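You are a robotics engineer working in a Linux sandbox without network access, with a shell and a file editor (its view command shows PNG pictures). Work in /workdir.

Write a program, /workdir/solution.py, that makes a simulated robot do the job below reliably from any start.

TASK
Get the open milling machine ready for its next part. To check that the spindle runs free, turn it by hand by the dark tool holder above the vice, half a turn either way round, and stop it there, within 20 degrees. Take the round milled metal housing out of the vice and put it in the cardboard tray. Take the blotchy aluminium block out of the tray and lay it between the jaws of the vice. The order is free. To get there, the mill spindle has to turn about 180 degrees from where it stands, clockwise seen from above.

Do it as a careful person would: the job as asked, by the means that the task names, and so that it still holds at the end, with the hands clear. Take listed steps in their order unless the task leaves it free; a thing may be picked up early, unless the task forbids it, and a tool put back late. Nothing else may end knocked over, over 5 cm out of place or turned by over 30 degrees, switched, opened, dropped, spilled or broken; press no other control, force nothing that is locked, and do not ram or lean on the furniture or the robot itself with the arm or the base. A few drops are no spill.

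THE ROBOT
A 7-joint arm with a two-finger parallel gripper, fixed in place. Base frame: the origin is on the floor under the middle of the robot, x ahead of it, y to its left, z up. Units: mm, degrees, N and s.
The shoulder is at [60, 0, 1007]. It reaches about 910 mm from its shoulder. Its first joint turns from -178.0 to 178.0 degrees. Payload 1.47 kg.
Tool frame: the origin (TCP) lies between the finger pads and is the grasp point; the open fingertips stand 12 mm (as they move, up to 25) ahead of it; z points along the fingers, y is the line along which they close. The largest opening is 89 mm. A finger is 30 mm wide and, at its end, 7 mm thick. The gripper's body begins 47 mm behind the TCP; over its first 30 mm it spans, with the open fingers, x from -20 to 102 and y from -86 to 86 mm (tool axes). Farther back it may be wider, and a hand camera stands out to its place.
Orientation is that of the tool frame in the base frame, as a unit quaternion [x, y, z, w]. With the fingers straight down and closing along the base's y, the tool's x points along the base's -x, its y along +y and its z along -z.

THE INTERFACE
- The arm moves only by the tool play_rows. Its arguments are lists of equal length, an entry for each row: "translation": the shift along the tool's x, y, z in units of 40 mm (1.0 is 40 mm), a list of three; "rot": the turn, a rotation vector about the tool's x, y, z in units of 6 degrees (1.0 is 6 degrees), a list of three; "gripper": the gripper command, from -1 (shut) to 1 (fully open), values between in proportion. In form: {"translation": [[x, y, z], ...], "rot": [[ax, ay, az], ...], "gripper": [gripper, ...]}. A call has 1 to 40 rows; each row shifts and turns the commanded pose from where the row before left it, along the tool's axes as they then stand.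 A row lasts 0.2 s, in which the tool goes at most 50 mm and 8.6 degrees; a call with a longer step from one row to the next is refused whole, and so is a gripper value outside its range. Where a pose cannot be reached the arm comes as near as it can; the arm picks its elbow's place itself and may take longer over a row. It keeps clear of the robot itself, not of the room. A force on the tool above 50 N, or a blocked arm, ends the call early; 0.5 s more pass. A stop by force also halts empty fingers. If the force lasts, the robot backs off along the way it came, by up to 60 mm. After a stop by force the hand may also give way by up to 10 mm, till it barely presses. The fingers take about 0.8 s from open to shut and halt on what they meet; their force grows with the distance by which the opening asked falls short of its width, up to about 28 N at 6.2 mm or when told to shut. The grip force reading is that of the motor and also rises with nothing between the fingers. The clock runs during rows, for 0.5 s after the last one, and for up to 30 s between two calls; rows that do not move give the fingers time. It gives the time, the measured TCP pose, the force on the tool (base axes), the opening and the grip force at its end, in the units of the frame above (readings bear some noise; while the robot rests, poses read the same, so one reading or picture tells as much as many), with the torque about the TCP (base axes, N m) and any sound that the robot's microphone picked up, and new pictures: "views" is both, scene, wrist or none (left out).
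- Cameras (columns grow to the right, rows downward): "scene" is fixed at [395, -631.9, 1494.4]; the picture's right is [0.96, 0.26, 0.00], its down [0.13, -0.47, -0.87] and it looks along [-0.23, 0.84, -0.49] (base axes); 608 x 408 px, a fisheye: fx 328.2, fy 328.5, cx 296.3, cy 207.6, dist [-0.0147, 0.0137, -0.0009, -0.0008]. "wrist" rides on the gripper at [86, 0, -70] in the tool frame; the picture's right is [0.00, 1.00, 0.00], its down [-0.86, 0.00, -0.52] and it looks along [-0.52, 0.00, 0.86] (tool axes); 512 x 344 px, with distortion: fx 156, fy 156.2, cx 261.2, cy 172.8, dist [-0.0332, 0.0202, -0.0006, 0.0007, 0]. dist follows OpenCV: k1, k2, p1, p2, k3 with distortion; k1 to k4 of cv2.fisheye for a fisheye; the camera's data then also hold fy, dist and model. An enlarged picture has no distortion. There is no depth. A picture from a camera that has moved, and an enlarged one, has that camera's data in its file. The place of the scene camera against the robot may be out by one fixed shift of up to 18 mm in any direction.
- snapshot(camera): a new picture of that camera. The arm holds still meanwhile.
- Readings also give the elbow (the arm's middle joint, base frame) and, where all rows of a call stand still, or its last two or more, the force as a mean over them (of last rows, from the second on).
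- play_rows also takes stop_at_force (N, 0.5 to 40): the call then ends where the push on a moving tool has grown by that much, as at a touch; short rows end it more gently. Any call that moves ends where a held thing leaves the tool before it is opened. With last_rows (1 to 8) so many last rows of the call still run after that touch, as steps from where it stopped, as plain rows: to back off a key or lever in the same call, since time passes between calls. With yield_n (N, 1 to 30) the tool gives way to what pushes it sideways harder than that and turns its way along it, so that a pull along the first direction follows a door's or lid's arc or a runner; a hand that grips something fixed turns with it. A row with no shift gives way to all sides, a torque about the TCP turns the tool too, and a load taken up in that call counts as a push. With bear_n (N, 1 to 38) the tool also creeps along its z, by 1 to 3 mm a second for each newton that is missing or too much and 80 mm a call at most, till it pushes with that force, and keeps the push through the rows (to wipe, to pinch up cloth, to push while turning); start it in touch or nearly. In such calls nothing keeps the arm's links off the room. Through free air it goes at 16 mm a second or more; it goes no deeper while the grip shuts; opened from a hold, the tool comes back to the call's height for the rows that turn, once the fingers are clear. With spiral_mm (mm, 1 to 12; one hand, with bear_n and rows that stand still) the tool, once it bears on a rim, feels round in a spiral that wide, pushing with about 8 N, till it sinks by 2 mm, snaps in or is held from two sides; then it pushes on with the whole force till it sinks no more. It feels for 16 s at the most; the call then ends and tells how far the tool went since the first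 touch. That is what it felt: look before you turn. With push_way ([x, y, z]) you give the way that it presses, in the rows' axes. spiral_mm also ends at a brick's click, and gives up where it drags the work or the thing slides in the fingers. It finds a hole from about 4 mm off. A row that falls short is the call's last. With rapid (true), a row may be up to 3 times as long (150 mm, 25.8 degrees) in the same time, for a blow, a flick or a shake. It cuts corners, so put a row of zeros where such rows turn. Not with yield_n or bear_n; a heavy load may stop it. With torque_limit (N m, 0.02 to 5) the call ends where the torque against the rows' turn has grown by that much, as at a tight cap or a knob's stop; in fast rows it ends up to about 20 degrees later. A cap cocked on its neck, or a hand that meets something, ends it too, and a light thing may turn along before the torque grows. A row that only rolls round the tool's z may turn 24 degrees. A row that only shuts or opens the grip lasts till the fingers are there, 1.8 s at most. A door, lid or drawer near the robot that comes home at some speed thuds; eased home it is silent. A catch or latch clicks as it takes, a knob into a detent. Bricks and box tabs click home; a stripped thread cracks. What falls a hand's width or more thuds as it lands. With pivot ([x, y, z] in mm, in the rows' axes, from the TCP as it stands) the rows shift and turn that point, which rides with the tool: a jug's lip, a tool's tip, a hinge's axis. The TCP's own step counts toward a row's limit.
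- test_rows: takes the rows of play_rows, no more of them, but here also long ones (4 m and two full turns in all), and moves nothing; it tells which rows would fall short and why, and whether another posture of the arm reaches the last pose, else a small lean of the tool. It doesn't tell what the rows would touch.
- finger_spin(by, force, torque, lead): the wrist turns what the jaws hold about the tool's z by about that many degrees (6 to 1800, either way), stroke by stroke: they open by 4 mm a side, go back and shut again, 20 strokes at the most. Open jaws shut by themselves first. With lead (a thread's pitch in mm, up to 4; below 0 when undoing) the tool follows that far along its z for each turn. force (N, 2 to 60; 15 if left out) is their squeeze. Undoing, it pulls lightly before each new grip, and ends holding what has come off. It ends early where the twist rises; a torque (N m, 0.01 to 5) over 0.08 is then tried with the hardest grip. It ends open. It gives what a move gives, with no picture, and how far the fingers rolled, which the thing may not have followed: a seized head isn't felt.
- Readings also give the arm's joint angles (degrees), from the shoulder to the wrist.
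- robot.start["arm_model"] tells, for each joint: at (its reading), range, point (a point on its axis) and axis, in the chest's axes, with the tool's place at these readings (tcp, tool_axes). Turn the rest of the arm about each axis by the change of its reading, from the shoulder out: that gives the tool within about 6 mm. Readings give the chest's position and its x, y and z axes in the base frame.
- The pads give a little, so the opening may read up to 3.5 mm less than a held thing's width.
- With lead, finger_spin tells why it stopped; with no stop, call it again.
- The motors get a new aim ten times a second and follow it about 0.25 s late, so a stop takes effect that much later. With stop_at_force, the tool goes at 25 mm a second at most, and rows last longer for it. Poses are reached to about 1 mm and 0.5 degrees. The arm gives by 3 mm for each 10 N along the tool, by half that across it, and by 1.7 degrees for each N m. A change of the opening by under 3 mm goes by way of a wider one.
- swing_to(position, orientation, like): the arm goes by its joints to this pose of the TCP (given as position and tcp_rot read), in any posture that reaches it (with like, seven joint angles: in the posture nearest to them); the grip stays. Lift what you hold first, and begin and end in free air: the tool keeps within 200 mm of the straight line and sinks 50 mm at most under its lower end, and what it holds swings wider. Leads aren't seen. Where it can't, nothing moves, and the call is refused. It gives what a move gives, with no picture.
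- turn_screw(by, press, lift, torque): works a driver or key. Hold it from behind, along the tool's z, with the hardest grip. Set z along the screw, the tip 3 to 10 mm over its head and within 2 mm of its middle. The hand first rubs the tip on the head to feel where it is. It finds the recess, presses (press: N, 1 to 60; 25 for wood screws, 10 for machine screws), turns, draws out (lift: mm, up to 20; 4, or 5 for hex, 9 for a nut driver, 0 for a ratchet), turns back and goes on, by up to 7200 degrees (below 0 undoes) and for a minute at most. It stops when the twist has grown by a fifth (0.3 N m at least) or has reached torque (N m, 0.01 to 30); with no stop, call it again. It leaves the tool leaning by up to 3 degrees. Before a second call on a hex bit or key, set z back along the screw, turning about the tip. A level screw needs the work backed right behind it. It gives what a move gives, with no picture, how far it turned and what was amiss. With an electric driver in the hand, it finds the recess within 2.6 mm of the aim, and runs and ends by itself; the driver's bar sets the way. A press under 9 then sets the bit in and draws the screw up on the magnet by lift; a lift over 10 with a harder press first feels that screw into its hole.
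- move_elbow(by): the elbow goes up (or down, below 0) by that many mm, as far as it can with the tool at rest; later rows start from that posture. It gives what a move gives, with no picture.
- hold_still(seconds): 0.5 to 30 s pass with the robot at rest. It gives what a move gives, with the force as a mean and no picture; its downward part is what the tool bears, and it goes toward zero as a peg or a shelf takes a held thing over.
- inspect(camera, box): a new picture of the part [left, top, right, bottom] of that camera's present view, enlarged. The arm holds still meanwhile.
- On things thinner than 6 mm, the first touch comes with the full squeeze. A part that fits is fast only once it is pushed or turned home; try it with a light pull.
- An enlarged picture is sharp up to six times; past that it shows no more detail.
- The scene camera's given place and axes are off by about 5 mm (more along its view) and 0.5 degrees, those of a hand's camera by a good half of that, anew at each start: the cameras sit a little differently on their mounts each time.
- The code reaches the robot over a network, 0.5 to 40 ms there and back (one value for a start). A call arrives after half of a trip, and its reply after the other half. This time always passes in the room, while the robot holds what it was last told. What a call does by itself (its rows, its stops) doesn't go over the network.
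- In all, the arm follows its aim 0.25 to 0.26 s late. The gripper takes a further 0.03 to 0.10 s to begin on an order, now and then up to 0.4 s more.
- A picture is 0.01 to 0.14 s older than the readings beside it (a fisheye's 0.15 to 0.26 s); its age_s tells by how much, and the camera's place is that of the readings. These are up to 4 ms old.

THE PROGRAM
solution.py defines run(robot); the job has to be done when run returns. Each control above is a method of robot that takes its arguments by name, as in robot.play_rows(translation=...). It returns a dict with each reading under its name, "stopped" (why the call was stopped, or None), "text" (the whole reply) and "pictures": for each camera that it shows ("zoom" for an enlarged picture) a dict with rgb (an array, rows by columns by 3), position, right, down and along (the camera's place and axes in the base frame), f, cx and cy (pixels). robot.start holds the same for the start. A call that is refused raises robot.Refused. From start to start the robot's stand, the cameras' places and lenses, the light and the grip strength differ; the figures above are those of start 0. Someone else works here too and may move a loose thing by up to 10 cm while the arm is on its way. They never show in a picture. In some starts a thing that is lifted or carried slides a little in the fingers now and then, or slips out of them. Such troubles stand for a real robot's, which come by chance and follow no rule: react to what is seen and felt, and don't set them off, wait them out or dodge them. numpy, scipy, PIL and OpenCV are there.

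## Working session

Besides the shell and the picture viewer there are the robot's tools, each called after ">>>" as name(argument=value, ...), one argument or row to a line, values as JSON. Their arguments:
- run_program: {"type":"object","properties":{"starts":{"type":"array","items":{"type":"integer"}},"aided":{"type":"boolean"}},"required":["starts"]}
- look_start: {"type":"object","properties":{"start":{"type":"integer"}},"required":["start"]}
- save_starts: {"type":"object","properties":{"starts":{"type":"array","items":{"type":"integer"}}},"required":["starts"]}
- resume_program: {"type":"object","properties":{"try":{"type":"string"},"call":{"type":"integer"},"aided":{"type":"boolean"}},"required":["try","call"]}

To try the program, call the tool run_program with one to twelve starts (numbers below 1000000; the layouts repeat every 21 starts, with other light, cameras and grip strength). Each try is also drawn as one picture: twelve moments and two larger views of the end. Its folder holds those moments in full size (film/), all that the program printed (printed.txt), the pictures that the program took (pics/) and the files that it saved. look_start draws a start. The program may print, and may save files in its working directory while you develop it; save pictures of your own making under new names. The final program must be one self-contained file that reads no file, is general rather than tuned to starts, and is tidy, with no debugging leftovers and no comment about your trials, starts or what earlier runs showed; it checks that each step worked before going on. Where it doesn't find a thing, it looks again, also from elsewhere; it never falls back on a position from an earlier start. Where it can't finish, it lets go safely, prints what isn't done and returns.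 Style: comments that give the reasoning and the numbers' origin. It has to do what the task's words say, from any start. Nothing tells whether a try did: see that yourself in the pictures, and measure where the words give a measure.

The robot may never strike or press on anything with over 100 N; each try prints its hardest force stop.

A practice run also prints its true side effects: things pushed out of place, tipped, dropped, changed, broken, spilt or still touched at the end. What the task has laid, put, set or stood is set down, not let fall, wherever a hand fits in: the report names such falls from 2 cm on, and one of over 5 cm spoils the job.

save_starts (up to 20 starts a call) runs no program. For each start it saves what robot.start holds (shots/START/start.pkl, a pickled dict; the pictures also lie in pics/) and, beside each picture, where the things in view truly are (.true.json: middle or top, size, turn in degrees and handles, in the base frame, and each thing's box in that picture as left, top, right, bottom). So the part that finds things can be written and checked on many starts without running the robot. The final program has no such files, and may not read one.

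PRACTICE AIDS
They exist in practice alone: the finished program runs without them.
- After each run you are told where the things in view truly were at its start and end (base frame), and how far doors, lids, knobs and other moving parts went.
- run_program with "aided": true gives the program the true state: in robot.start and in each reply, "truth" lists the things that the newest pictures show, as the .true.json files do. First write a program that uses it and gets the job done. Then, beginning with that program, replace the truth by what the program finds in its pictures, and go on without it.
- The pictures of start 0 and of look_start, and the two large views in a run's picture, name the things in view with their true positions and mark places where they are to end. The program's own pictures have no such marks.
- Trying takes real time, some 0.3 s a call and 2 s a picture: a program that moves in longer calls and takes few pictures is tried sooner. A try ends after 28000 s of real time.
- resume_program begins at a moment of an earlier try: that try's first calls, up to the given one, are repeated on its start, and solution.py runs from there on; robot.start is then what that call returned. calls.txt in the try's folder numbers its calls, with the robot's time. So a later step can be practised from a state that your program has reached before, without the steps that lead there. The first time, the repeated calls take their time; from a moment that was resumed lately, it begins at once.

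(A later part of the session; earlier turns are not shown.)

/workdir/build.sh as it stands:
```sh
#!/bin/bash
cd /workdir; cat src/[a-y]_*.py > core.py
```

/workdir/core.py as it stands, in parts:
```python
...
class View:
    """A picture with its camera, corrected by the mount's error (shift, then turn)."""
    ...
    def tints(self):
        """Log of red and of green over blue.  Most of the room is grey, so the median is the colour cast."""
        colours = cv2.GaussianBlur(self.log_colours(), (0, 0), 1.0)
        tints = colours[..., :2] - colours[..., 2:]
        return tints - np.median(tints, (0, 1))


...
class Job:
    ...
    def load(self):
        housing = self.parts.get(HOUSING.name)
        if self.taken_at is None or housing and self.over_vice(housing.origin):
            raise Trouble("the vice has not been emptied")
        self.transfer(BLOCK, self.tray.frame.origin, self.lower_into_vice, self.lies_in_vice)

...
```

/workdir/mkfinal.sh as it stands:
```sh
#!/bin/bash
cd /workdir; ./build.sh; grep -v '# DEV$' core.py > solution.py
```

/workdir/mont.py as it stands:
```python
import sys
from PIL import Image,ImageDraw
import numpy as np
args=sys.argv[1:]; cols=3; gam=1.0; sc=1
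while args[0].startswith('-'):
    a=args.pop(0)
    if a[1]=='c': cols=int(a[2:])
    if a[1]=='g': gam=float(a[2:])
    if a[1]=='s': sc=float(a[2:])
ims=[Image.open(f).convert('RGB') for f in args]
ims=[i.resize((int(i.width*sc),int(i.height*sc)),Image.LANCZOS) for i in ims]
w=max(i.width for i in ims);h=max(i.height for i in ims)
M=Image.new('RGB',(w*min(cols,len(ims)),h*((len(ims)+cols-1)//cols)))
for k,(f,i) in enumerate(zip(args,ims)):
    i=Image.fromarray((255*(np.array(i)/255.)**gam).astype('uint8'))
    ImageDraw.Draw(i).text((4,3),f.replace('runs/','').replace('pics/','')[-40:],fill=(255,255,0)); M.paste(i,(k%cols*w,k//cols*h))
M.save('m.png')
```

>>> save_starts(
  starts=[1061,1062,1063,1064,1065,1066,1067,1068,1069,1070,1071,1072,1073,1074,1075,1076,1077,1078,1079,1080],
)

```text
shots/1061: start.pkl, pics/000_scene.true.json, pics/000_wrist.true.json
shots/1062: start.pkl, pics/000_scene.true.json, pics/000_wrist.true.json
shots/1063: start.pkl, pics/000_scene.true.json, pics/000_wrist.true.json
shots/1064: start.pkl, pics/000_scene.true.json, pics/000_wrist.true.json
shots/1065: start.pkl, pics/000_scene.true.json, pics/000_wrist.true.json
shots/1066: start.pkl, pics/000_scene.true.json, pics/000_wrist.true.json
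shots/1067: start.pkl, pics/000_scene.true.json, pics/000_wrist.true.json
shots/1068: start.pkl, pics/000_scene.true.json, pics/000_wrist.true.json
shots/1069: start.pkl, pics/000_scene.true.json, pics/000_wrist.true.json
shots/1070: start.pkl, pics/000_scene.true.json, pics/000_wrist.true.json
shots/1071: start.pkl, pics/000_scene.true.json, pics/000_wrist.true.json
shots/1072: start.pkl, pics/000_scene.true.json, pics/000_wrist.true.json
shots/1073: start.pkl, pics/000_scene.true.json, pics/000_wrist.true.json
shots/1074: start.pkl, pics/000_scene.true.json, pics/000_wrist.true.json
shots/1075: start.pkl, pics/000_scene.true.json, pics/000_wrist.true.json
shots/1076: start.pkl, pics/000_scene.true.json, pics/000_wrist.true.json
shots/1077: start.pkl, pics/000_scene.true.json, pics/000_wrist.true.json
shots/1078: start.pkl, pics/000_scene.true.json, pics/000_wrist.true.json
shots/1079: start.pkl, pics/000_scene.true.json, pics/000_wrist.true.json
shots/1080: start.pkl, pics/000_scene.true.json, pics/000_wrist.true.json
```

>>> save_starts(
  starts=[1081,1082,1083,1084,1085,1086,1087,1088,1089,1090,1091,1092,1093,1094,1095,1096,1097,1098,1099,1100],
)

```text
shots/1081: start.pkl, pics/000_scene.true.json, pics/000_wrist.true.json
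shots/1082: start.pkl, pics/000_scene.true.json, pics/000_wrist.true.json
shots/1083: start.pkl, pics/000_scene.true.json, pics/000_wrist.true.json
shots/1084: start.pkl, pics/000_scene.true.json, pics/000_wrist.true.json
shots/1085: start.pkl, pics/000_scene.true.json, pics/000_wrist.true.json
shots/1086: start.pkl, pics/000_scene.true.json, pics/000_wrist.true.json
shots/1087: start.pkl, pics/000_scene.true.json, pics/000_wrist.true.json
shots/1088: start.pkl, pics/000_scene.true.json, pics/000_wrist.true.json
shots/1089: start.pkl, pics/000_scene.true.json, pics/000_wrist.true.json
shots/1090: start.pkl, pics/000_scene.true.json, pics/000_wrist.true.json
shots/1091: start.pkl, pics/000_scene.true.json, pics/000_wrist.true.json
shots/1092: start.pkl, pics/000_scene.true.json, pics/000_wrist.true.json
shots/1093: start.pkl, pics/000_scene.true.json, pics/000_wrist.true.json
shots/1094: start.pkl, pics/000_scene.true.json, pics/000_wrist.true.json
shots/1095: start.pkl, pics/000_scene.true.json, pics/000_wrist.true.json
shots/1096: start.pkl, pics/000_scene.true.json, pics/000_wrist.true.json
shots/1097: start.pkl, pics/000_scene.true.json, pics/000_wrist.true.json
shots/1098: start.pkl, pics/000_scene.true.json, pics/000_wrist.true.json
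shots/1099: start.pkl, pics/000_scene.true.json, pics/000_wrist.true.json
shots/1100: start.pkl, pics/000_scene.true.json, pics/000_wrist.true.json
```

```bash
cd /workdir && cat > t48.py <<'E'
from core import *
import json,glob
from PIL import Image
fs={}
for f in glob.glob('shots/*/pics/000_wrist.png'): fs[int(f.split('/')[1])]=f
ran=set()
for f in sorted(glob.glob('runs/0[2-7]*/pics/000_wrist.png')):
    s=int(f.split('/')[1].split('start')[1]); ran.add(s); fs.setdefault(s,f)
rows=[]
for s,f in fs.items():
    j=json.load(open(f[:-4]+'.json'))
    if j['position'][2]<1400: continue
    im=np.array(Image.open(f).convert('RGB')).astype(np.float32); v=View(dict(j,rgb=im))
    l=np.log(im+12); g=l.mean(2); top=slice(0,250)
    cast=np.median((l[...,:2]-l[...,2:])[top],(0,1))
    body=im[315:340,200:320].mean(2); grain=np.std(body-cv2.GaussianBlur(body,(0,0),2))
    e=lambda sg: np.percentile(np.hypot(*np.gradient(cv2.GaussianBlur(g,(0,0),sg)))[top],99.5)
    mask=cv2.GaussianBlur((v.tints()[...,1]>0.25).astype(np.float32),(0,0),3)>0.95
    tray=np.percentile(im[...,2][mask],80) if mask.sum()>100 else np.nan
    rows.append((s,np.median(im[top]),tray,*cast,grain,e(0.3)/e(1.5)))
R=np.array(rows); print(len(R))
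for i,n in enumerate(('median','trayblue','castR','castG','grain','sharp'),1):
    o=R[np.argsort(R[:,i])]; o=o[np.isfinite(o[:,i])]
    f=lambda r:f"{int(r[0])}{'*' if int(r[0]) in ran else ''}:{r[i]:.2f}"
    print(n,' '.join(map(f,o[:6])),'|',f"{np.median(o[:,i]):.2f}",'|',' '.join(map(f,o[-6:])))
E
python t48.py
```

```text
110
median 1083:52.00 49:55.00 18:55.00 5*:57.00 1049:57.00 160*:57.00 | 75.00 | 1014:92.00 174*:94.00 40*:96.00 229*:100.00 292*:101.00 172*:103.00
trayblue 1053:76.00 64:80.00 1013:89.00 166*:89.00 160*:90.00 4*:91.00 | 108.50 | 135*:130.00 1099:132.00 174*:133.00 76:141.00 1047:151.00 172*:161.00
castR 38:0.00 229*:0.02 174*:0.04 40*:0.04 1056:0.05 108*:0.06 | 0.14 | 1053:0.21 51:0.21 78:0.21 1026:0.22 43:0.22 159*:0.22
castG 38:0.03 313*:0.04 108*:0.04 134*:0.04 40*:0.05 1051:0.05 | 0.09 | 1026:0.12 71:0.12 138*:0.12 159*:0.12 51:0.12 43:0.17
grain 166*:0.63 160*:0.63 313*:0.63 35:0.64 5*:0.64 1075:0.64 | 0.70 | 127*:6.49 45:7.18 47:7.36 1033:8.02 1077:8.18 13:9.46
sharp 35:1.73 1031:1.75 5*:1.76 1001:1.77 73:1.79 1039:1.80 | 2.30 | 13:3.15 1014:3.16 1017:3.22 1018:3.25 141*:3.27 1049:3.29
```

```bash
cd /workdir && sed 's/<1400: continue/>=1400: continue/' t48.py > t49.py && python t49.py; ./mkfinal.sh; awk 'length>115{print FILENAME": "FNR": "length}' solution.py; md5sum solution.py; rm -rf src_bak6; cp -r src src_bak6
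```

```text
160
median 149*:45.00 41:48.00 6*:52.00 1074:55.00 21:56.00 105*:57.00 | 75.50 | 1006:107.00 82:107.00 187*:108.00 334*:110.00 103*:111.00 271*:126.00
trayblue 1022:75.00 41:75.00 149*:79.00 101*:86.00 163*:88.00 59:88.00 | 109.50 | 133*:134.00 271*:135.00 26:136.00 107*:140.00 1041:141.00 1067:142.00
castR 34:-0.03 61:-0.03 70:0.02 149*:0.02 25:0.03 11:0.03 | 0.12 | 1015:0.20 60:0.20 1034:0.20 1087:0.23 1035:0.24 1066:0.24
castG 61:0.01 82:0.03 1090:0.03 34:0.03 126*:0.03 11:0.04 | 0.08 | 1023:0.11 1035:0.11 60:0.12 1066:0.12 1015:0.13 111*:0.13
grain 145*:0.62 53:0.63 355*:0.63 1069:0.64 1094:0.64 1074:0.64 | 0.67 | 1067:5.37 1020:5.48 1059:5.60 20:5.61 8:5.90 1093:13.77
sharp 145*:1.56 187*:1.60 1065:1.65 1070:1.66 1094:1.66 123*:1.68 | 2.18 | 1041:2.85 30:2.87 1019:2.88 157*:2.93 7:2.95 1092:2.96
c259b99bdbf172f6011d609db73ec752  solution.py
```

```bash
cd /workdir && md5sum solution.py && wc solution.py && grep -c DEV solution.py; ls runs | tail -5
```

```text
c259b99bdbf172f6011d609db73ec752  solution.py
 1483  9494 78506 solution.py
0
069_start334
069_start355
070_start172
071_start161
071_start271
```

>>> run_program(
  starts=[1083,1053,41,1047,1067,76,38,43,35,1065,1077,13],
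)

```text
start 1083: the program ran to its end; ended at 196 s after 133 calls; force stops 0; side effects: none; picture: runs/077_start1083/film.png
truly, at the start (base frame, mm): mill spindle middle [467.0, 325.0, 1273.0], turned to 0.0 degrees (shut 0.0, open 360.0); milled metal housing middle [462.0, 320.0, 944.0], turned -135.0 degrees; cardboard tray middle [254.0, -526.0, 886.0], turned -136.0 degrees; tarnished aluminium block middle [233.0, -505.0, 873.0], turned -135.0 degrees; machine vice top [467.0, 325.0, 930.0], turned -135.0 degrees; spindle head middle [560.0, 418.0, 1506.0], slid to 0.0 (shut 0.0, open 250.0)
truly, at the end (base frame, mm): mill spindle middle [467.0, 325.0, 1272.0], turned to 179.5 degrees (shut 0.0, open 360.0); milled metal housing middle [311.0, -589.0, 871.0], turned 143.0 degrees; cardboard tray middle [254.0, -526.0, 886.0], turned -136.0 degrees; tarnished aluminium block middle [464.0, 323.0, 940.0], turned -45.0 degrees; machine vice top [467.0, 325.0, 930.0], turned -135.0 degrees; vice jaw middle [505.0, 364.0, 935.0], slid to 0.0 (shut 0.0, open 19.0)
truly, parts that move: mill spindle turns from 0 (shut) to 360 (open) degrees: 0 at the start, 0 to 179.5 on the way, 179.5 at the end; spindle head slides from 0 (shut) to 250 (open) mm: 0 at the start, 0 to 0.9 on the way, 0.9 at the end; vice jaw slides from 0 (shut) to 19 (open) mm: 0 at the start, 0 to 0 on the way, 0 at the end; console run button slides from 0 (shut) to 2 (open) mm: -0 at the start, -0 to -0 on the way, -0 at the end
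The machine is ready.

start 1053: the program ran to its end; ended at 360 s after 249 calls; force stops 0; side effects: none; picture: runs/077_start1053/film.png
truly, at the start (base frame, mm): mill spindle middle [431.0, 361.0, 1273.0], turned to 0.0 degrees (shut 0.0, open 360.0); milled metal housing middle [426.0, 356.0, 944.0], turned -135.0 degrees; cardboard tray middle [218.0, -491.0, 886.0], turned -136.0 degrees; tarnished aluminium block middle [197.0, -469.0, 873.0], turned -135.0 degrees; machine vice top [431.0, 361.0, 930.0], turned -135.0 degrees
truly, at the end (base frame, mm): mill spindle middle [431.0, 361.0, 1272.0], turned to 178.1 degrees (shut 0.0, open 360.0); milled metal housing middle [275.0, -546.0, 871.0], turned 135.0 degrees; cardboard tray middle [218.0, -491.0, 886.0], turned -136.0 degrees; tarnished aluminium block middle [430.0, 360.0, 940.0], turned 45.0 degrees; machine vice top [431.0, 361.0, 930.0], turned -135.0 degrees; vice jaw middle [470.0, 399.0, 935.0], slid to 0.0 (shut 0.0, open 19.0)
truly, parts that move: mill spindle turns from 0 (shut) to 360 (open) degrees: 0 at the start, 0 to 178.1 on the way, 178.1 at the end; console run button slides from 0 (shut) to 2 (open) mm: -0 at the start, -0 to -0 on the way, -0 at the end; vice jaw slides from 0 (shut) to 19 (open) mm: 0 at the start, 0 to 0 on the way, 0 at the end; vice valve turns from 0 (shut) to 90 (open) degrees: 0 at the start, 0 to 0 on the way, 0 at the end; spindle head slides from 0 (shut) to 250 (open) mm: 0 at the start, 0 to 0.8 on the way, 0.8 at the end
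Trying again: the part slipped out of the fingers
Trying again: the part slipped out of the fingers
Trying again: the block met something above the jaws
The machine is ready.

start 41: the program ran to its end; ended at 196 s after 133 calls; force stops 0; side effects: none; picture: runs/077_start41/film.png
truly, at the start (base frame, mm): mill spindle middle [467.0, 325.0, 1273.0], turned to 0.0 degrees (shut 0.0, open 360.0); milled metal housing middle [462.0, 320.0, 944.0], turned -135.0 degrees; cardboard tray middle [253.0, -526.0, 886.0], turned -136.0 degrees; tarnished aluminium block middle [233.0, -505.0, 873.0], turned -135.0 degrees; machine vice top [467.0, 325.0, 930.0], turned -135.0 degrees; screen console middle [327.0, -201.0, 902.0], turned -135.0 degrees; console run button middle [311.0, -325.0, 940.0], slid to -0.0 (shut 0.0, open 2.0); braided console lead middle [178.0, -187.0, 845.0]
truly, at the end (base frame, mm): mill spindle middle [467.0, 325.0, 1271.0], turned to 180.9 degrees (shut 0.0, open 360.0); milled metal housing middle [313.0, -585.0, 871.0], turned 145.0 degrees; cardboard tray middle [254.0, -526.0, 886.0], turned -136.0 degrees; tarnished aluminium block middle [467.0, 325.0, 940.0], turned -45.0 degrees; machine vice top [467.0, 325.0, 930.0], turned -135.0 degrees; vice jaw middle [505.0, 364.0, 935.0], slid to 0.0 (shut 0.0, open 19.0); vice valve middle [-21.0, 403.0, 1070.0], turned to 0.0 degrees (shut 0.0, open 90.0); cycle start button middle [-18.0, 407.0, 1290.0], slid to -0.0 (shut 0.0, open 4.0)
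truly, parts that move: mill spindle turns from 0 (shut) to 360 (open) degrees: 0 at the start, 0 to 180.9 on the way, 180.9 at the end; console run button slides from 0 (shut) to 2 (open) mm: -0 at the start, -0 to -0 on the way, -0 at the end; vice jaw slides from 0 (shut) to 19 (open) mm: 0 at the start, 0 to 0 on the way, 0 at the end; vice valve turns from 0 (shut) to 90 (open) degrees: 0 at the start, 0 to 0 on the way, 0 at the end; spindle head slides from 0 (shut) to 250 (open) mm: 0 at the start, 0 to 1.3 on the way, 1.3 at the end; cycle start button slides from 0 (shut) to 4 (open) mm: -0 at the start, -0 to -0 on the way, -0 at the end
The machine is ready.

start 1047: the program ran to its end; ended at 199 s after 134 calls; force stops 0; side effects: none; picture: runs/077_start1047/film.png
truly, at the start (base frame, mm): mill spindle middle [467.0, 325.0, 1273.0], turned to 0.0 degrees (shut 0.0, open 360.0); milled metal housing middle [462.0, 320.0, 944.0], turned -135.0 degrees; cardboard tray middle [254.0, -526.0, 886.0], turned -136.0 degrees; tarnished aluminium block middle [233.0, -505.0, 873.0], turned -135.0 degrees; machine vice top [467.0, 325.0, 930.0], turned -135.0 degrees; spindle head middle [560.0, 418.0, 1506.0], slid to 0.0 (shut 0.0, open 250.0); cycle start button middle [-18.0, 407.0, 1290.0], slid to -0.0 (shut 0.0, open 4.0)
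truly, at the end (base frame, mm): mill spindle middle [467.0, 325.0, 1271.0], turned to 179.7 degrees (shut 0.0, open 360.0); milled metal housing middle [309.0, -588.0, 871.0], turned 143.0 degrees; cardboard tray middle [254.0, -526.0, 886.0], turned -136.0 degrees; tarnished aluminium block middle [467.0, 325.0, 940.0], turned -45.0 degrees; machine vice top [467.0, 325.0, 930.0], turned -135.0 degrees; vice jaw middle [505.0, 364.0, 935.0], slid to 0.0 (shut 0.0, open 19.0); cycle start button middle [-18.0, 407.0, 1290.0], slid to -0.0 (shut 0.0, open 4.0)
truly, parts that move: mill spindle turns from 0 (shut) to 360 (open) degrees: 0 at the start, 0 to 179.7 on the way, 179.7 at the end; spindle head slides from 0 (shut) to 250 (open) mm: 0 at the start, 0 to 1.1 on the way, 1.1 at the end; cycle start button slides from 0 (shut) to 4 (open) mm: -0 at the start, -0 to -0 on the way, -0 at the end; vice jaw slides from 0 (shut) to 19 (open) mm: 0 at the start, 0 to 0 on the way, 0 at the end; console run button slides from 0 (shut) to 2 (open) mm: -0 at the start, -0 to -0 on the way, -0 at the end
The machine is ready.

start 1067: the program ran to its end; ended at 190 s after 133 calls; force stops 0; side effects: none; picture: runs/077_start1067/film.png
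truly, at the start (base frame, mm): mill spindle middle [467.0, 325.0, 1273.0], turned to 0.0 degrees (shut 0.0, open 360.0); milled metal housing middle [462.0, 320.0, 944.0], turned -135.0 degrees; cardboard tray middle [253.0, -526.0, 886.0], turned -136.0 degrees; tarnished aluminium block middle [233.0, -505.0, 873.0], turned -135.0 degrees; machine vice top [467.0, 325.0, 930.0], turned -135.0 degrees; screen console middle [327.0, -201.0, 902.0], turned -135.0 degrees; console run button middle [311.0, -325.0, 940.0], slid to -0.0 (shut 0.0, open 2.0); braided console lead middle [178.0, -187.0, 845.0]
truly, at the end (base frame, mm): mill spindle middle [467.0, 325.0, 1272.0], turned to 177.7 degrees (shut 0.0, open 360.0); milled metal housing middle [310.0, -586.0, 871.0], turned 145.0 degrees; cardboard tray middle [254.0, -526.0, 886.0], turned -136.0 degrees; tarnished aluminium block middle [467.0, 322.0, 940.0], turned -45.0 degrees; machine vice top [467.0, 325.0, 930.0], turned -135.0 degrees; vice jaw middle [505.0, 364.0, 935.0], slid to 0.0 (shut 0.0, open 19.0); cycle start button middle [-18.0, 407.0, 1290.0], slid to -0.0 (shut 0.0, open 4.0)
truly, parts that move: mill spindle turns from 0 (shut) to 360 (open) degrees: 0 at the start, 0 to 177.7 on the way, 177.7 at the end; console run button slides from 0 (shut) to 2 (open) mm: -0 at the start, -0 to -0 on the way, -0 at the end; vice jaw slides from 0 (shut) to 19 (open) mm: 0 at the start, 0 to 0 on the way, 0 at the end; vice valve turns from 0 (shut) to 90 (open) degrees: 0 at the start, 0 to 0 on the way, 0 at the end; cycle start button slides from 0 (shut) to 4 (open) mm: -0 at the start, -0 to -0 on the way, -0 at the end; spindle head slides from 0 (shut) to 250 (open) mm: 0 at the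 start, 0 to 0.9 on the way, 0.9 at the end
The machine is ready.

start 76: the program ran to its end; ended at 198 s after 133 calls; force stops 0; side effects: none; picture: runs/077_start76/film.png
truly, at the start (base frame, mm): mill spindle middle [467.0, 325.0, 1273.0], turned to 0.0 degrees (shut 0.0, open 360.0); milled metal housing middle [462.0, 320.0, 944.0], turned -135.0 degrees; cardboard tray middle [253.0, -526.0, 886.0], turned -136.0 degrees; tarnished aluminium block middle [233.0, -505.0, 873.0], turned -135.0 degrees; machine vice top [467.0, 325.0, 930.0], turned -135.0 degrees; spindle head middle [560.0, 418.0, 1506.0], slid to 0.0 (shut 0.0, open 250.0)
truly, at the end (base frame, mm): mill spindle middle [467.0, 325.0, 1272.0], turned to 180.3 degrees (shut 0.0, open 360.0); tarnished aluminium block middle [466.0, 324.0, 940.0], turned -45.0 degrees; machine vice top [467.0, 325.0, 930.0], turned -135.0 degrees; vice jaw middle [505.0, 364.0, 935.0], slid to 0.0 (shut 0.0, open 19.0); cycle start button middle [-18.0, 407.0, 1290.0], slid to -0.0 (shut 0.0, open 4.0)
truly, parts that move: mill spindle turns from 0 (shut) to 360 (open) degrees: 0 at the start, 0 to 180.3 on the way, 180.3 at the end; spindle head slides from 0 (shut) to 250 (open) mm: 0 at the start, 0 to 0.9 on the way, 0.9 at the end; vice jaw slides from 0 (shut) to 19 (open) mm: 0 at the start, 0 to 0 on the way, 0 at the end; console run button slides from 0 (shut) to 2 (open) mm: -0 at the start, -0 to -0 on the way, -0 at the end; vice valve turns from 0 (shut) to 90 (open) degrees: 0 at the start, 0 to 0 on the way, 0 at the end; cycle start button slides from 0 (shut) to 4 (open) mm: -0 at the start, -0 to -0 on the way, -0 at the end
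The machine is ready.

start 38: the program ran to its end; ended at 191 s after 133 calls; force stops 0; side effects: none; picture: runs/077_start38/film.png
truly, at the start (base frame, mm): mill spindle middle [467.0, 325.0, 1273.0], turned to 0.0 degrees (shut 0.0, open 360.0); milled metal housing middle [462.0, 320.0, 944.0], turned -135.0 degrees; cardboard tray middle [254.0, -526.0, 886.0], turned -136.0 degrees; tarnished aluminium block middle [233.0, -505.0, 873.0], turned -135.0 degrees; machine vice top [467.0, 325.0, 930.0], turned -135.0 degrees
truly, at the end (base frame, mm): mill spindle middle [467.0, 325.0, 1272.0], turned to 178.0 degrees (shut 0.0, open 360.0); milled metal housing middle [308.0, -587.0, 871.0], turned 144.0 degrees; cardboard tray middle [254.0, -526.0, 886.0], turned -136.0 degrees; tarnished aluminium block middle [465.0, 324.0, 940.0], turned -45.0 degrees; machine vice top [467.0, 325.0, 930.0], turned -135.0 degrees; vice jaw middle [505.0, 364.0, 935.0], slid to 0.0 (shut 0.0, open 19.0); cycle start button middle [-18.0, 407.0, 1290.0], slid to -0.0 (shut 0.0, open 4.0)
truly, parts that move: mill spindle turns from 0 (shut) to 360 (open) degrees: 0 at the start, 0 to 178 on the way, 178 at the end; console run button slides from 0 (shut) to 2 (open) mm: -0 at the start, -0 to -0 on the way, -0 at the end; vice jaw slides from 0 (shut) to 19 (open) mm: 0 at the start, 0 to 0 on the way, 0 at the end; vice valve turns from 0 (shut) to 90 (open) degrees: 0 at the start, 0 to 0 on the way, 0 at the end; cycle start button slides from 0 (shut) to 4 (open) mm: -0 at the start, -0 to -0 on the way, -0 at the end; spindle head slides from 0 (shut) to 250 (open) mm: 0 at the start, 0 to 0.9 on the way, 0.9 at the end
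The machine is ready.

start 43: the program ran to its end; ended at 196 s after 134 calls; force stops 0; side effects: none; picture: runs/077_start43/film.png
truly, at the start (base frame, mm): mill spindle middle [502.0, 290.0, 1273.0], turned to 0.0 degrees (shut 0.0, open 360.0); milled metal housing middle [497.0, 285.0, 944.0], turned -135.0 degrees; cardboard tray middle [289.0, -561.0, 886.0], turned -136.0 degrees; tarnished aluminium block middle [268.0, -540.0, 873.0], turned -135.0 degrees; machine vice top [502.0, 290.0, 930.0], turned -135.0 degrees
truly, at the end (base frame, mm): mill spindle middle [502.0, 290.0, 1272.0], turned to 179.0 degrees (shut 0.0, open 360.0); milled metal housing middle [342.0, -617.0, 871.0], turned 145.0 degrees; cardboard tray middle [289.0, -561.0, 886.0], turned -136.0 degrees; tarnished aluminium block middle [502.0, 290.0, 940.0], turned -45.0 degrees; machine vice top [502.0, 290.0, 930.0], turned -135.0 degrees; vice jaw middle [541.0, 329.0, 935.0], slid to 0.0 (shut 0.0, open 19.0); cycle start button middle [18.0, 371.0, 1290.0], slid to -0.0 (shut 0.0, open 4.0)
truly, parts that move: mill spindle turns from 0 (shut) to 360 (open) degrees: 0 at the start, 0 to 179 on the way, 179 at the end; console run button slides from 0 (shut) to 2 (open) mm: -0 at the start, -0 to -0 on the way, -0 at the end; vice jaw slides from 0 (shut) to 19 (open) mm: 0 at the start, 0 to 0 on the way, 0 at the end; vice valve turns from 0 (shut) to 90 (open) degrees: 0 at the start, 0 to 0 on the way, 0 at the end; cycle start button slides from 0 (shut) to 4 (open) mm: -0 at the start, -0 to -0 on the way, -0 at the end; spindle head slides from 0 (shut) to 250 (open) mm: 0 at the start, 0 to 0.9 on the way, 0.9 at the end
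Trying again: the part slipped out of the fingers
The machine is ready.

start 35: the program ran to its end; ended at 190 s after 133 calls; force stops 0; side effects: none; picture: runs/077_start35/film.png
truly, at the start (base frame, mm): mill spindle middle [467.0, 325.0, 1273.0], turned to 0.0 degrees (shut 0.0, open 360.0); milled metal housing middle [462.0, 320.0, 944.0], turned -135.0 degrees; cardboard tray middle [254.0, -526.0, 886.0], turned -136.0 degrees; tarnished aluminium block middle [233.0, -505.0, 873.0], turned -135.0 degrees; machine vice top [467.0, 325.0, 930.0], turned -135.0 degrees
truly, at the end (base frame, mm): mill spindle middle [467.0, 325.0, 1272.0], turned to 179.2 degrees (shut 0.0, open 360.0); milled metal housing middle [312.0, -588.0, 871.0], turned 142.0 degrees; cardboard tray middle [254.0, -526.0, 886.0], turned -136.0 degrees; tarnished aluminium block middle [467.0, 327.0, 940.0], turned -45.0 degrees; machine vice top [467.0, 325.0, 930.0], turned -135.0 degrees; vice jaw middle [505.0, 364.0, 935.0], slid to 0.0 (shut 0.0, open 19.0)
truly, parts that move: mill spindle turns from 0 (shut) to 360 (open) degrees: 0 at the start, 0 to 179.2 on the way, 179.2 at the end; console run button slides from 0 (shut) to 2 (open) mm: -0 at the start, -0 to -0 on the way, -0 at the end; vice jaw slides from 0 (shut) to 19 (open) mm: 0 at the start, 0 to 0 on the way, 0 at the end; vice valve turns from 0 (shut) to 90 (open) degrees: 0 at the start, 0 to 0 on the way, 0 at the end; spindle head slides from 0 (shut) to 250 (open) mm: 0 at the start, 0 to 0.9 on the way, 0.9 at the end
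The machine is ready.

start 1065: the program ran to its end; ended at 193 s after 133 calls; force stops 0; side effects: none; picture: runs/077_start1065/film.png
truly, at the start (base frame, mm): mill spindle middle [467.0, 325.0, 1273.0], turned to 0.0 degrees (shut 0.0, open 360.0); milled metal housing middle [462.0, 320.0, 944.0], turned -135.0 degrees; cardboard tray middle [253.0, -526.0, 886.0], turned -136.0 degrees; tarnished aluminium block middle [233.0, -505.0, 873.0], turned -135.0 degrees; machine vice top [467.0, 325.0, 930.0], turned -135.0 degrees; screen console middle [327.0, -201.0, 902.0], turned -135.0 degrees; console run button middle [311.0, -325.0, 940.0], slid to -0.0 (shut 0.0, open 2.0); braided console lead middle [178.0, -187.0, 845.0]
truly, at the end (base frame, mm): mill spindle middle [467.0, 325.0, 1272.0], turned to 179.0 degrees (shut 0.0, open 360.0); cardboard tray middle [254.0, -526.0, 886.0], turned -136.0 degrees; tarnished aluminium block middle [466.0, 325.0, 940.0], turned -45.0 degrees; machine vice top [467.0, 325.0, 930.0], turned -135.0 degrees; vice jaw middle [505.0, 364.0, 935.0], slid to 0.0 (shut 0.0, open 19.0); vice valve middle [-21.0, 403.0, 1070.0], turned to 0.0 degrees (shut 0.0, open 90.0)
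truly, parts that move: mill spindle turns from 0 (shut) to 360 (open) degrees: 0 at the start, 0 to 179 on the way, 179 at the end; console run button slides from 0 (shut) to 2 (open) mm: -0 at the start, -0 to -0 on the way, -0 at the end; vice jaw slides from 0 (shut) to 19 (open) mm: 0 at the start, 0 to 0 on the way, 0 at the end; spindle head slides from 0 (shut) to 250 (open) mm: 0 at the start, 0 to 0.9 on the way, 0.9 at the end; vice valve turns from 0 (shut) to 90 (open) degrees: 0 at the start, 0 to 0 on the way, 0 at the end
The machine is ready.

start 1077: the program ran to its end; ended at 200 s after 134 calls; force stops 0; side effects: none; picture: runs/077_start1077/film.png
truly, at the start (base frame, mm): mill spindle middle [431.0, 361.0, 1273.0], turned to 0.0 degrees (shut 0.0, open 360.0); milled metal housing middle [426.0, 356.0, 944.0], turned -135.0 degrees; cardboard tray middle [218.0, -491.0, 886.0], turned -136.0 degrees; tarnished aluminium block middle [197.0, -469.0, 873.0], turned -135.0 degrees; machine vice top [431.0, 361.0, 930.0], turned -135.0 degrees
truly, at the end (base frame, mm): mill spindle middle [431.0, 361.0, 1272.0], turned to 178.7 degrees (shut 0.0, open 360.0); milled metal housing middle [276.0, -548.0, 871.0], turned 134.0 degrees; cardboard tray middle [218.0, -491.0, 886.0], turned -136.0 degrees; tarnished aluminium block middle [431.0, 358.0, 940.0], turned -45.0 degrees; machine vice top [431.0, 361.0, 930.0], turned -135.0 degrees; vice jaw middle [470.0, 399.0, 935.0], slid to 0.0 (shut 0.0, open 19.0); vice valve middle [-57.0, 438.0, 1070.0], turned to 0.0 degrees (shut 0.0, open 90.0)
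truly, parts that move: mill spindle turns from 0 (shut) to 360 (open) degrees: 0 at the start, 0 to 178.7 on the way, 178.7 at the end; console run button slides from 0 (shut) to 2 (open) mm: -0 at the start, -0 to -0 on the way, -0 at the end; vice jaw slides from 0 (shut) to 19 (open) mm: 0 at the start, 0 to 0 on the way, 0 at the end; vice valve turns from 0 (shut) to 90 (open) degrees: 0 at the start, 0 to 0 on the way, 0 at the end; spindle head slides from 0 (shut) to 250 (open) mm: 0 at the start, 0 to 1 on the way, 1 at the end
The machine is ready.

start 13: the program ran to its end; ended at 236 s after 154 calls; force stops 0; side effects: none; picture: runs/077_start13/film.png
truly, at the start (base frame, mm): mill spindle middle [467.0, 325.0, 1273.0], turned to 0.0 degrees (shut 0.0, open 360.0); milled metal housing middle [462.0, 320.0, 944.0], turned -135.0 degrees; cardboard tray middle [254.0, -526.0, 886.0], turned -136.0 degrees; tarnished aluminium block middle [233.0, -505.0, 873.0], turned -135.0 degrees; machine vice top [467.0, 325.0, 930.0], turned -135.0 degrees; spindle head middle [560.0, 418.0, 1506.0], slid to 0.0 (shut 0.0, open 250.0)
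truly, at the end (base frame, mm): mill spindle middle [467.0, 325.0, 1272.0], turned to 180.2 degrees (shut 0.0, open 360.0); milled metal housing middle [310.0, -583.0, 871.0], turned 145.0 degrees; cardboard tray middle [254.0, -526.0, 886.0], turned -136.0 degrees; tarnished aluminium block middle [466.0, 324.0, 940.0], turned -44.0 degrees; machine vice top [467.0, 325.0, 930.0], turned -135.0 degrees; vice jaw middle [505.0, 364.0, 935.0], slid to 0.0 (shut 0.0, open 19.0); cycle start button middle [-18.0, 407.0, 1290.0], slid to -0.0 (shut 0.0, open 4.0)
truly, parts that move: mill spindle turns from 0 (shut) to 360 (open) degrees: 0 at the start, 0 to 180.2 on the way, 180.2 at the end; spindle head slides from 0 (shut) to 250 (open) mm: 0 at the start, 0 to 0.9 on the way, 0.9 at the end; console run button slides from 0 (shut) to 2 (open) mm: -0 at the start, -0 to -0 on the way, -0 at the end; vice jaw slides from 0 (shut) to 19 (open) mm: 0 at the start, 0 to 0 on the way, 0 at the end; cycle start button slides from 0 (shut) to 4 (open) mm: -0 at the start, -0 to -0 on the way, -0 at the end
Trying again: the part slipped out of the fingers
The machine is ready.
```

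```bash
cd /workdir && for s in 76 1065 1053 13; do ls runs/077_start$s/pics/*_wrist.png | tail -3; done; python mont.py -s0.8 $(for s in 76 1065 1053 13; do ls runs/077_start$s/pics/*_wrist.png | tail -2; done)
```

```text
runs/077_start76/pics/090_wrist.png
runs/077_start76/pics/118_wrist.png
runs/077_start76/pics/126_wrist.png
runs/077_start1065/pics/090_wrist.png
runs/077_start1065/pics/118_wrist.png
runs/077_start1065/pics/126_wrist.png
runs/077_start1053/pics/238_wrist.png
runs/077_start1053/pics/242_wrist.png
runs/077_start1053/pics/245_wrist.png
runs/077_start13/pics/119_wrist.png
runs/077_start13/pics/127_wrist.png
runs/077_start13/pics/152_wrist.png
```

View /workdir/m.png

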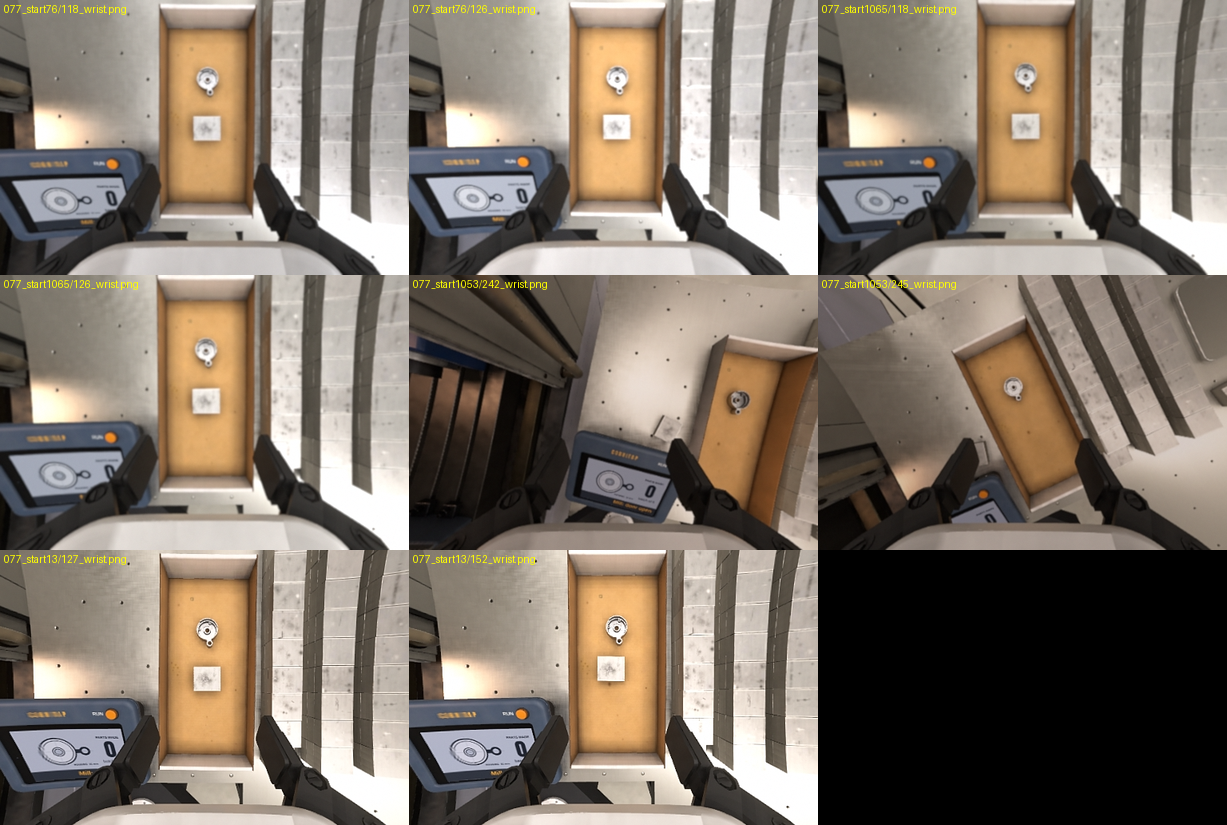

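View /workdir/runs/077_start1053/film.png

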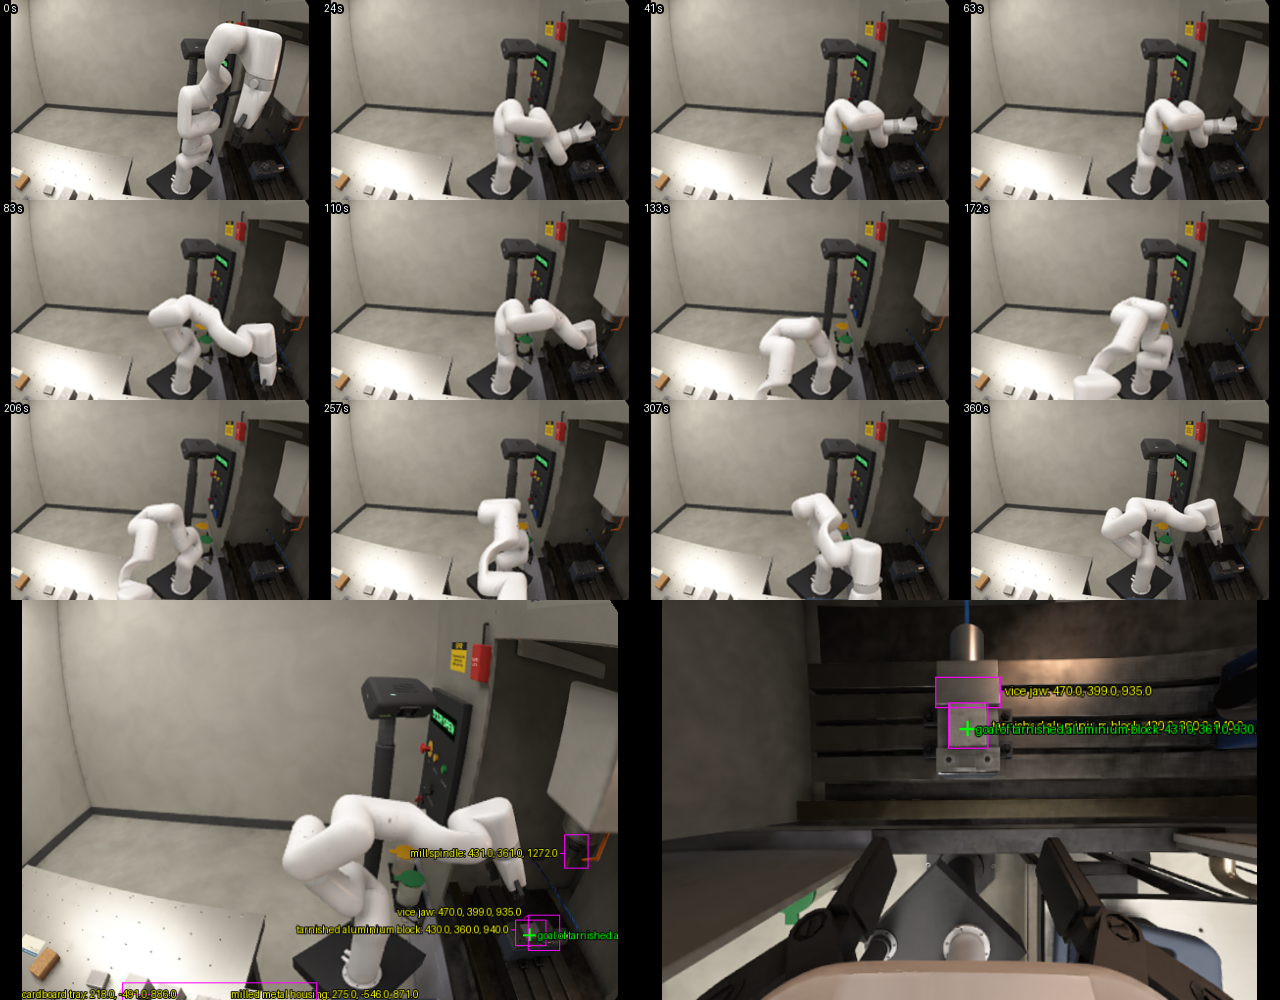

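```bash
cd /workdir && ls runs/077_start76 runs/077_start76/pics runs/077_start76/film; wc -l runs/077_start76/calls.txt; tail -60 runs/077_start76/calls.txt | cut -c1-160; cat runs/077_start1053/printed.txt
```

```text
runs/077_start76:
calls.txt
film
film.png
pics
printed.txt
solution.py

runs/077_start76/film:
00_0s.png
01_14s.png
02_31s.png
03_43s.png
04_62s.png
05_73s.png
06_91s.png
07_106s.png
08_131s.png
09_150s.png
10_182s.png
11_198s.png

runs/077_start76/pics:
000_scene.json
000_scene.png
000_wrist.json
000_wrist.png
001_wrist.json
001_wrist.png
002_zoom.json
002_zoom.png
006_zoom.json
006_zoom.png
008_zoom.json
008_zoom.png
012_zoom.json
012_zoom.png
014_zoom.json
014_zoom.png
016_zoom.json
016_zoom.png
021_zoom.json
021_zoom.png
025_zoom.json
025_zoom.png
027_zoom.json
027_zoom.png
029_zoom.json
029_zoom.png
036_zoom.json
036_zoom.png
042_zoom.json
042_zoom.png
048_zoom.json
048_zoom.png
054_zoom.json
054_zoom.png
061_zoom.json
061_zoom.png
067_zoom.json
067_zoom.png
074_wrist.json
074_wrist.png
078_wrist.json
078_wrist.png
082_wrist.json
082_wrist.png
085_wrist.json
085_wrist.png
088_wrist.json
088_wrist.png
090_wrist.json
090_wrist.png
094_zoom.json
094_zoom.png
096_zoom.json
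096_zoom.png
100_zoom.json
100_zoom.png
118_wrist.json
118_wrist.png
122_zoom.json
122_zoom.png
124_zoom.json
124_zoom.png
126_wrist.json
126_wrist.png
130_zoom.json
130_zoom.png
132_zoom.json
132_zoom.png
136_zoom.json
136_zoom.png
154_zoom.json
154_zoom.png
156_zoom.json
156_zoom.png
133 runs/077_start76/calls.txt
74 100.8 s snapshot
75 106.5 s play_rows
76 107.2 s play_rows
77 107.2 s inspect
78 108.5 s play_rows
79 108.5 s inspect
80 113.9 s play_rows
81 114.9 s play_rows
82 115.0 s inspect
83 117.5 s play_rows
84 119.3 s play_rows
85 120.0 s play_rows
86 121.5 s play_rows
87 122.4 s play_rows
88 130.7 s play_rows
89 133.5 s play_rows
90 136.2 s play_rows
91 137.3 s hold_still
92 139.6 s play_rows
93 140.5 s play_rows
94 142.1 s play_rows
95 143.6 s play_rows
96 146.8 s play_rows
97 146.8 s snapshot
98 149.8 s play_rows
99 152.7 s play_rows
100 152.7 s inspect
101 154.1 s play_rows
102 154.1 s inspect
103 156.5 s play_rows
104 156.5 s snapshot
105 158.3 s play_rows
106 159.1 s play_rows
107 159.1 s inspect
108 160.2 s play_rows
109 160.2 s inspect
110 164.4 s play_rows
111 168.2 s play_rows
112 168.2 s inspect
113 170.5 s play_rows
114 172.2 s play_rows
115 172.9 s play_rows
116 174.4 s play_rows
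117 175.3 s play_rows
118 182.2 s play_rows
119 183.4 s play_rows
120 185.3 s play_rows
121 186.4 s hold_still
122 187.9 s play_rows
123 188.8 s play_rows
124 189.8 s play_rows
125 191.1 s play_rows
126 192.1 s play_rows
127 192.8 s play_rows
128 192.8 s inspect
129 193.9 s play_rows
130 193.9 s inspect
131 195.2 s play_rows
132 196.8 s play_rows
133 197.6 s swing_to
Trying again: the part slipped out of the fingers
Trying again: the part slipped out of the fingers
Trying again: the block met something above the jaws
The machine is ready.
```

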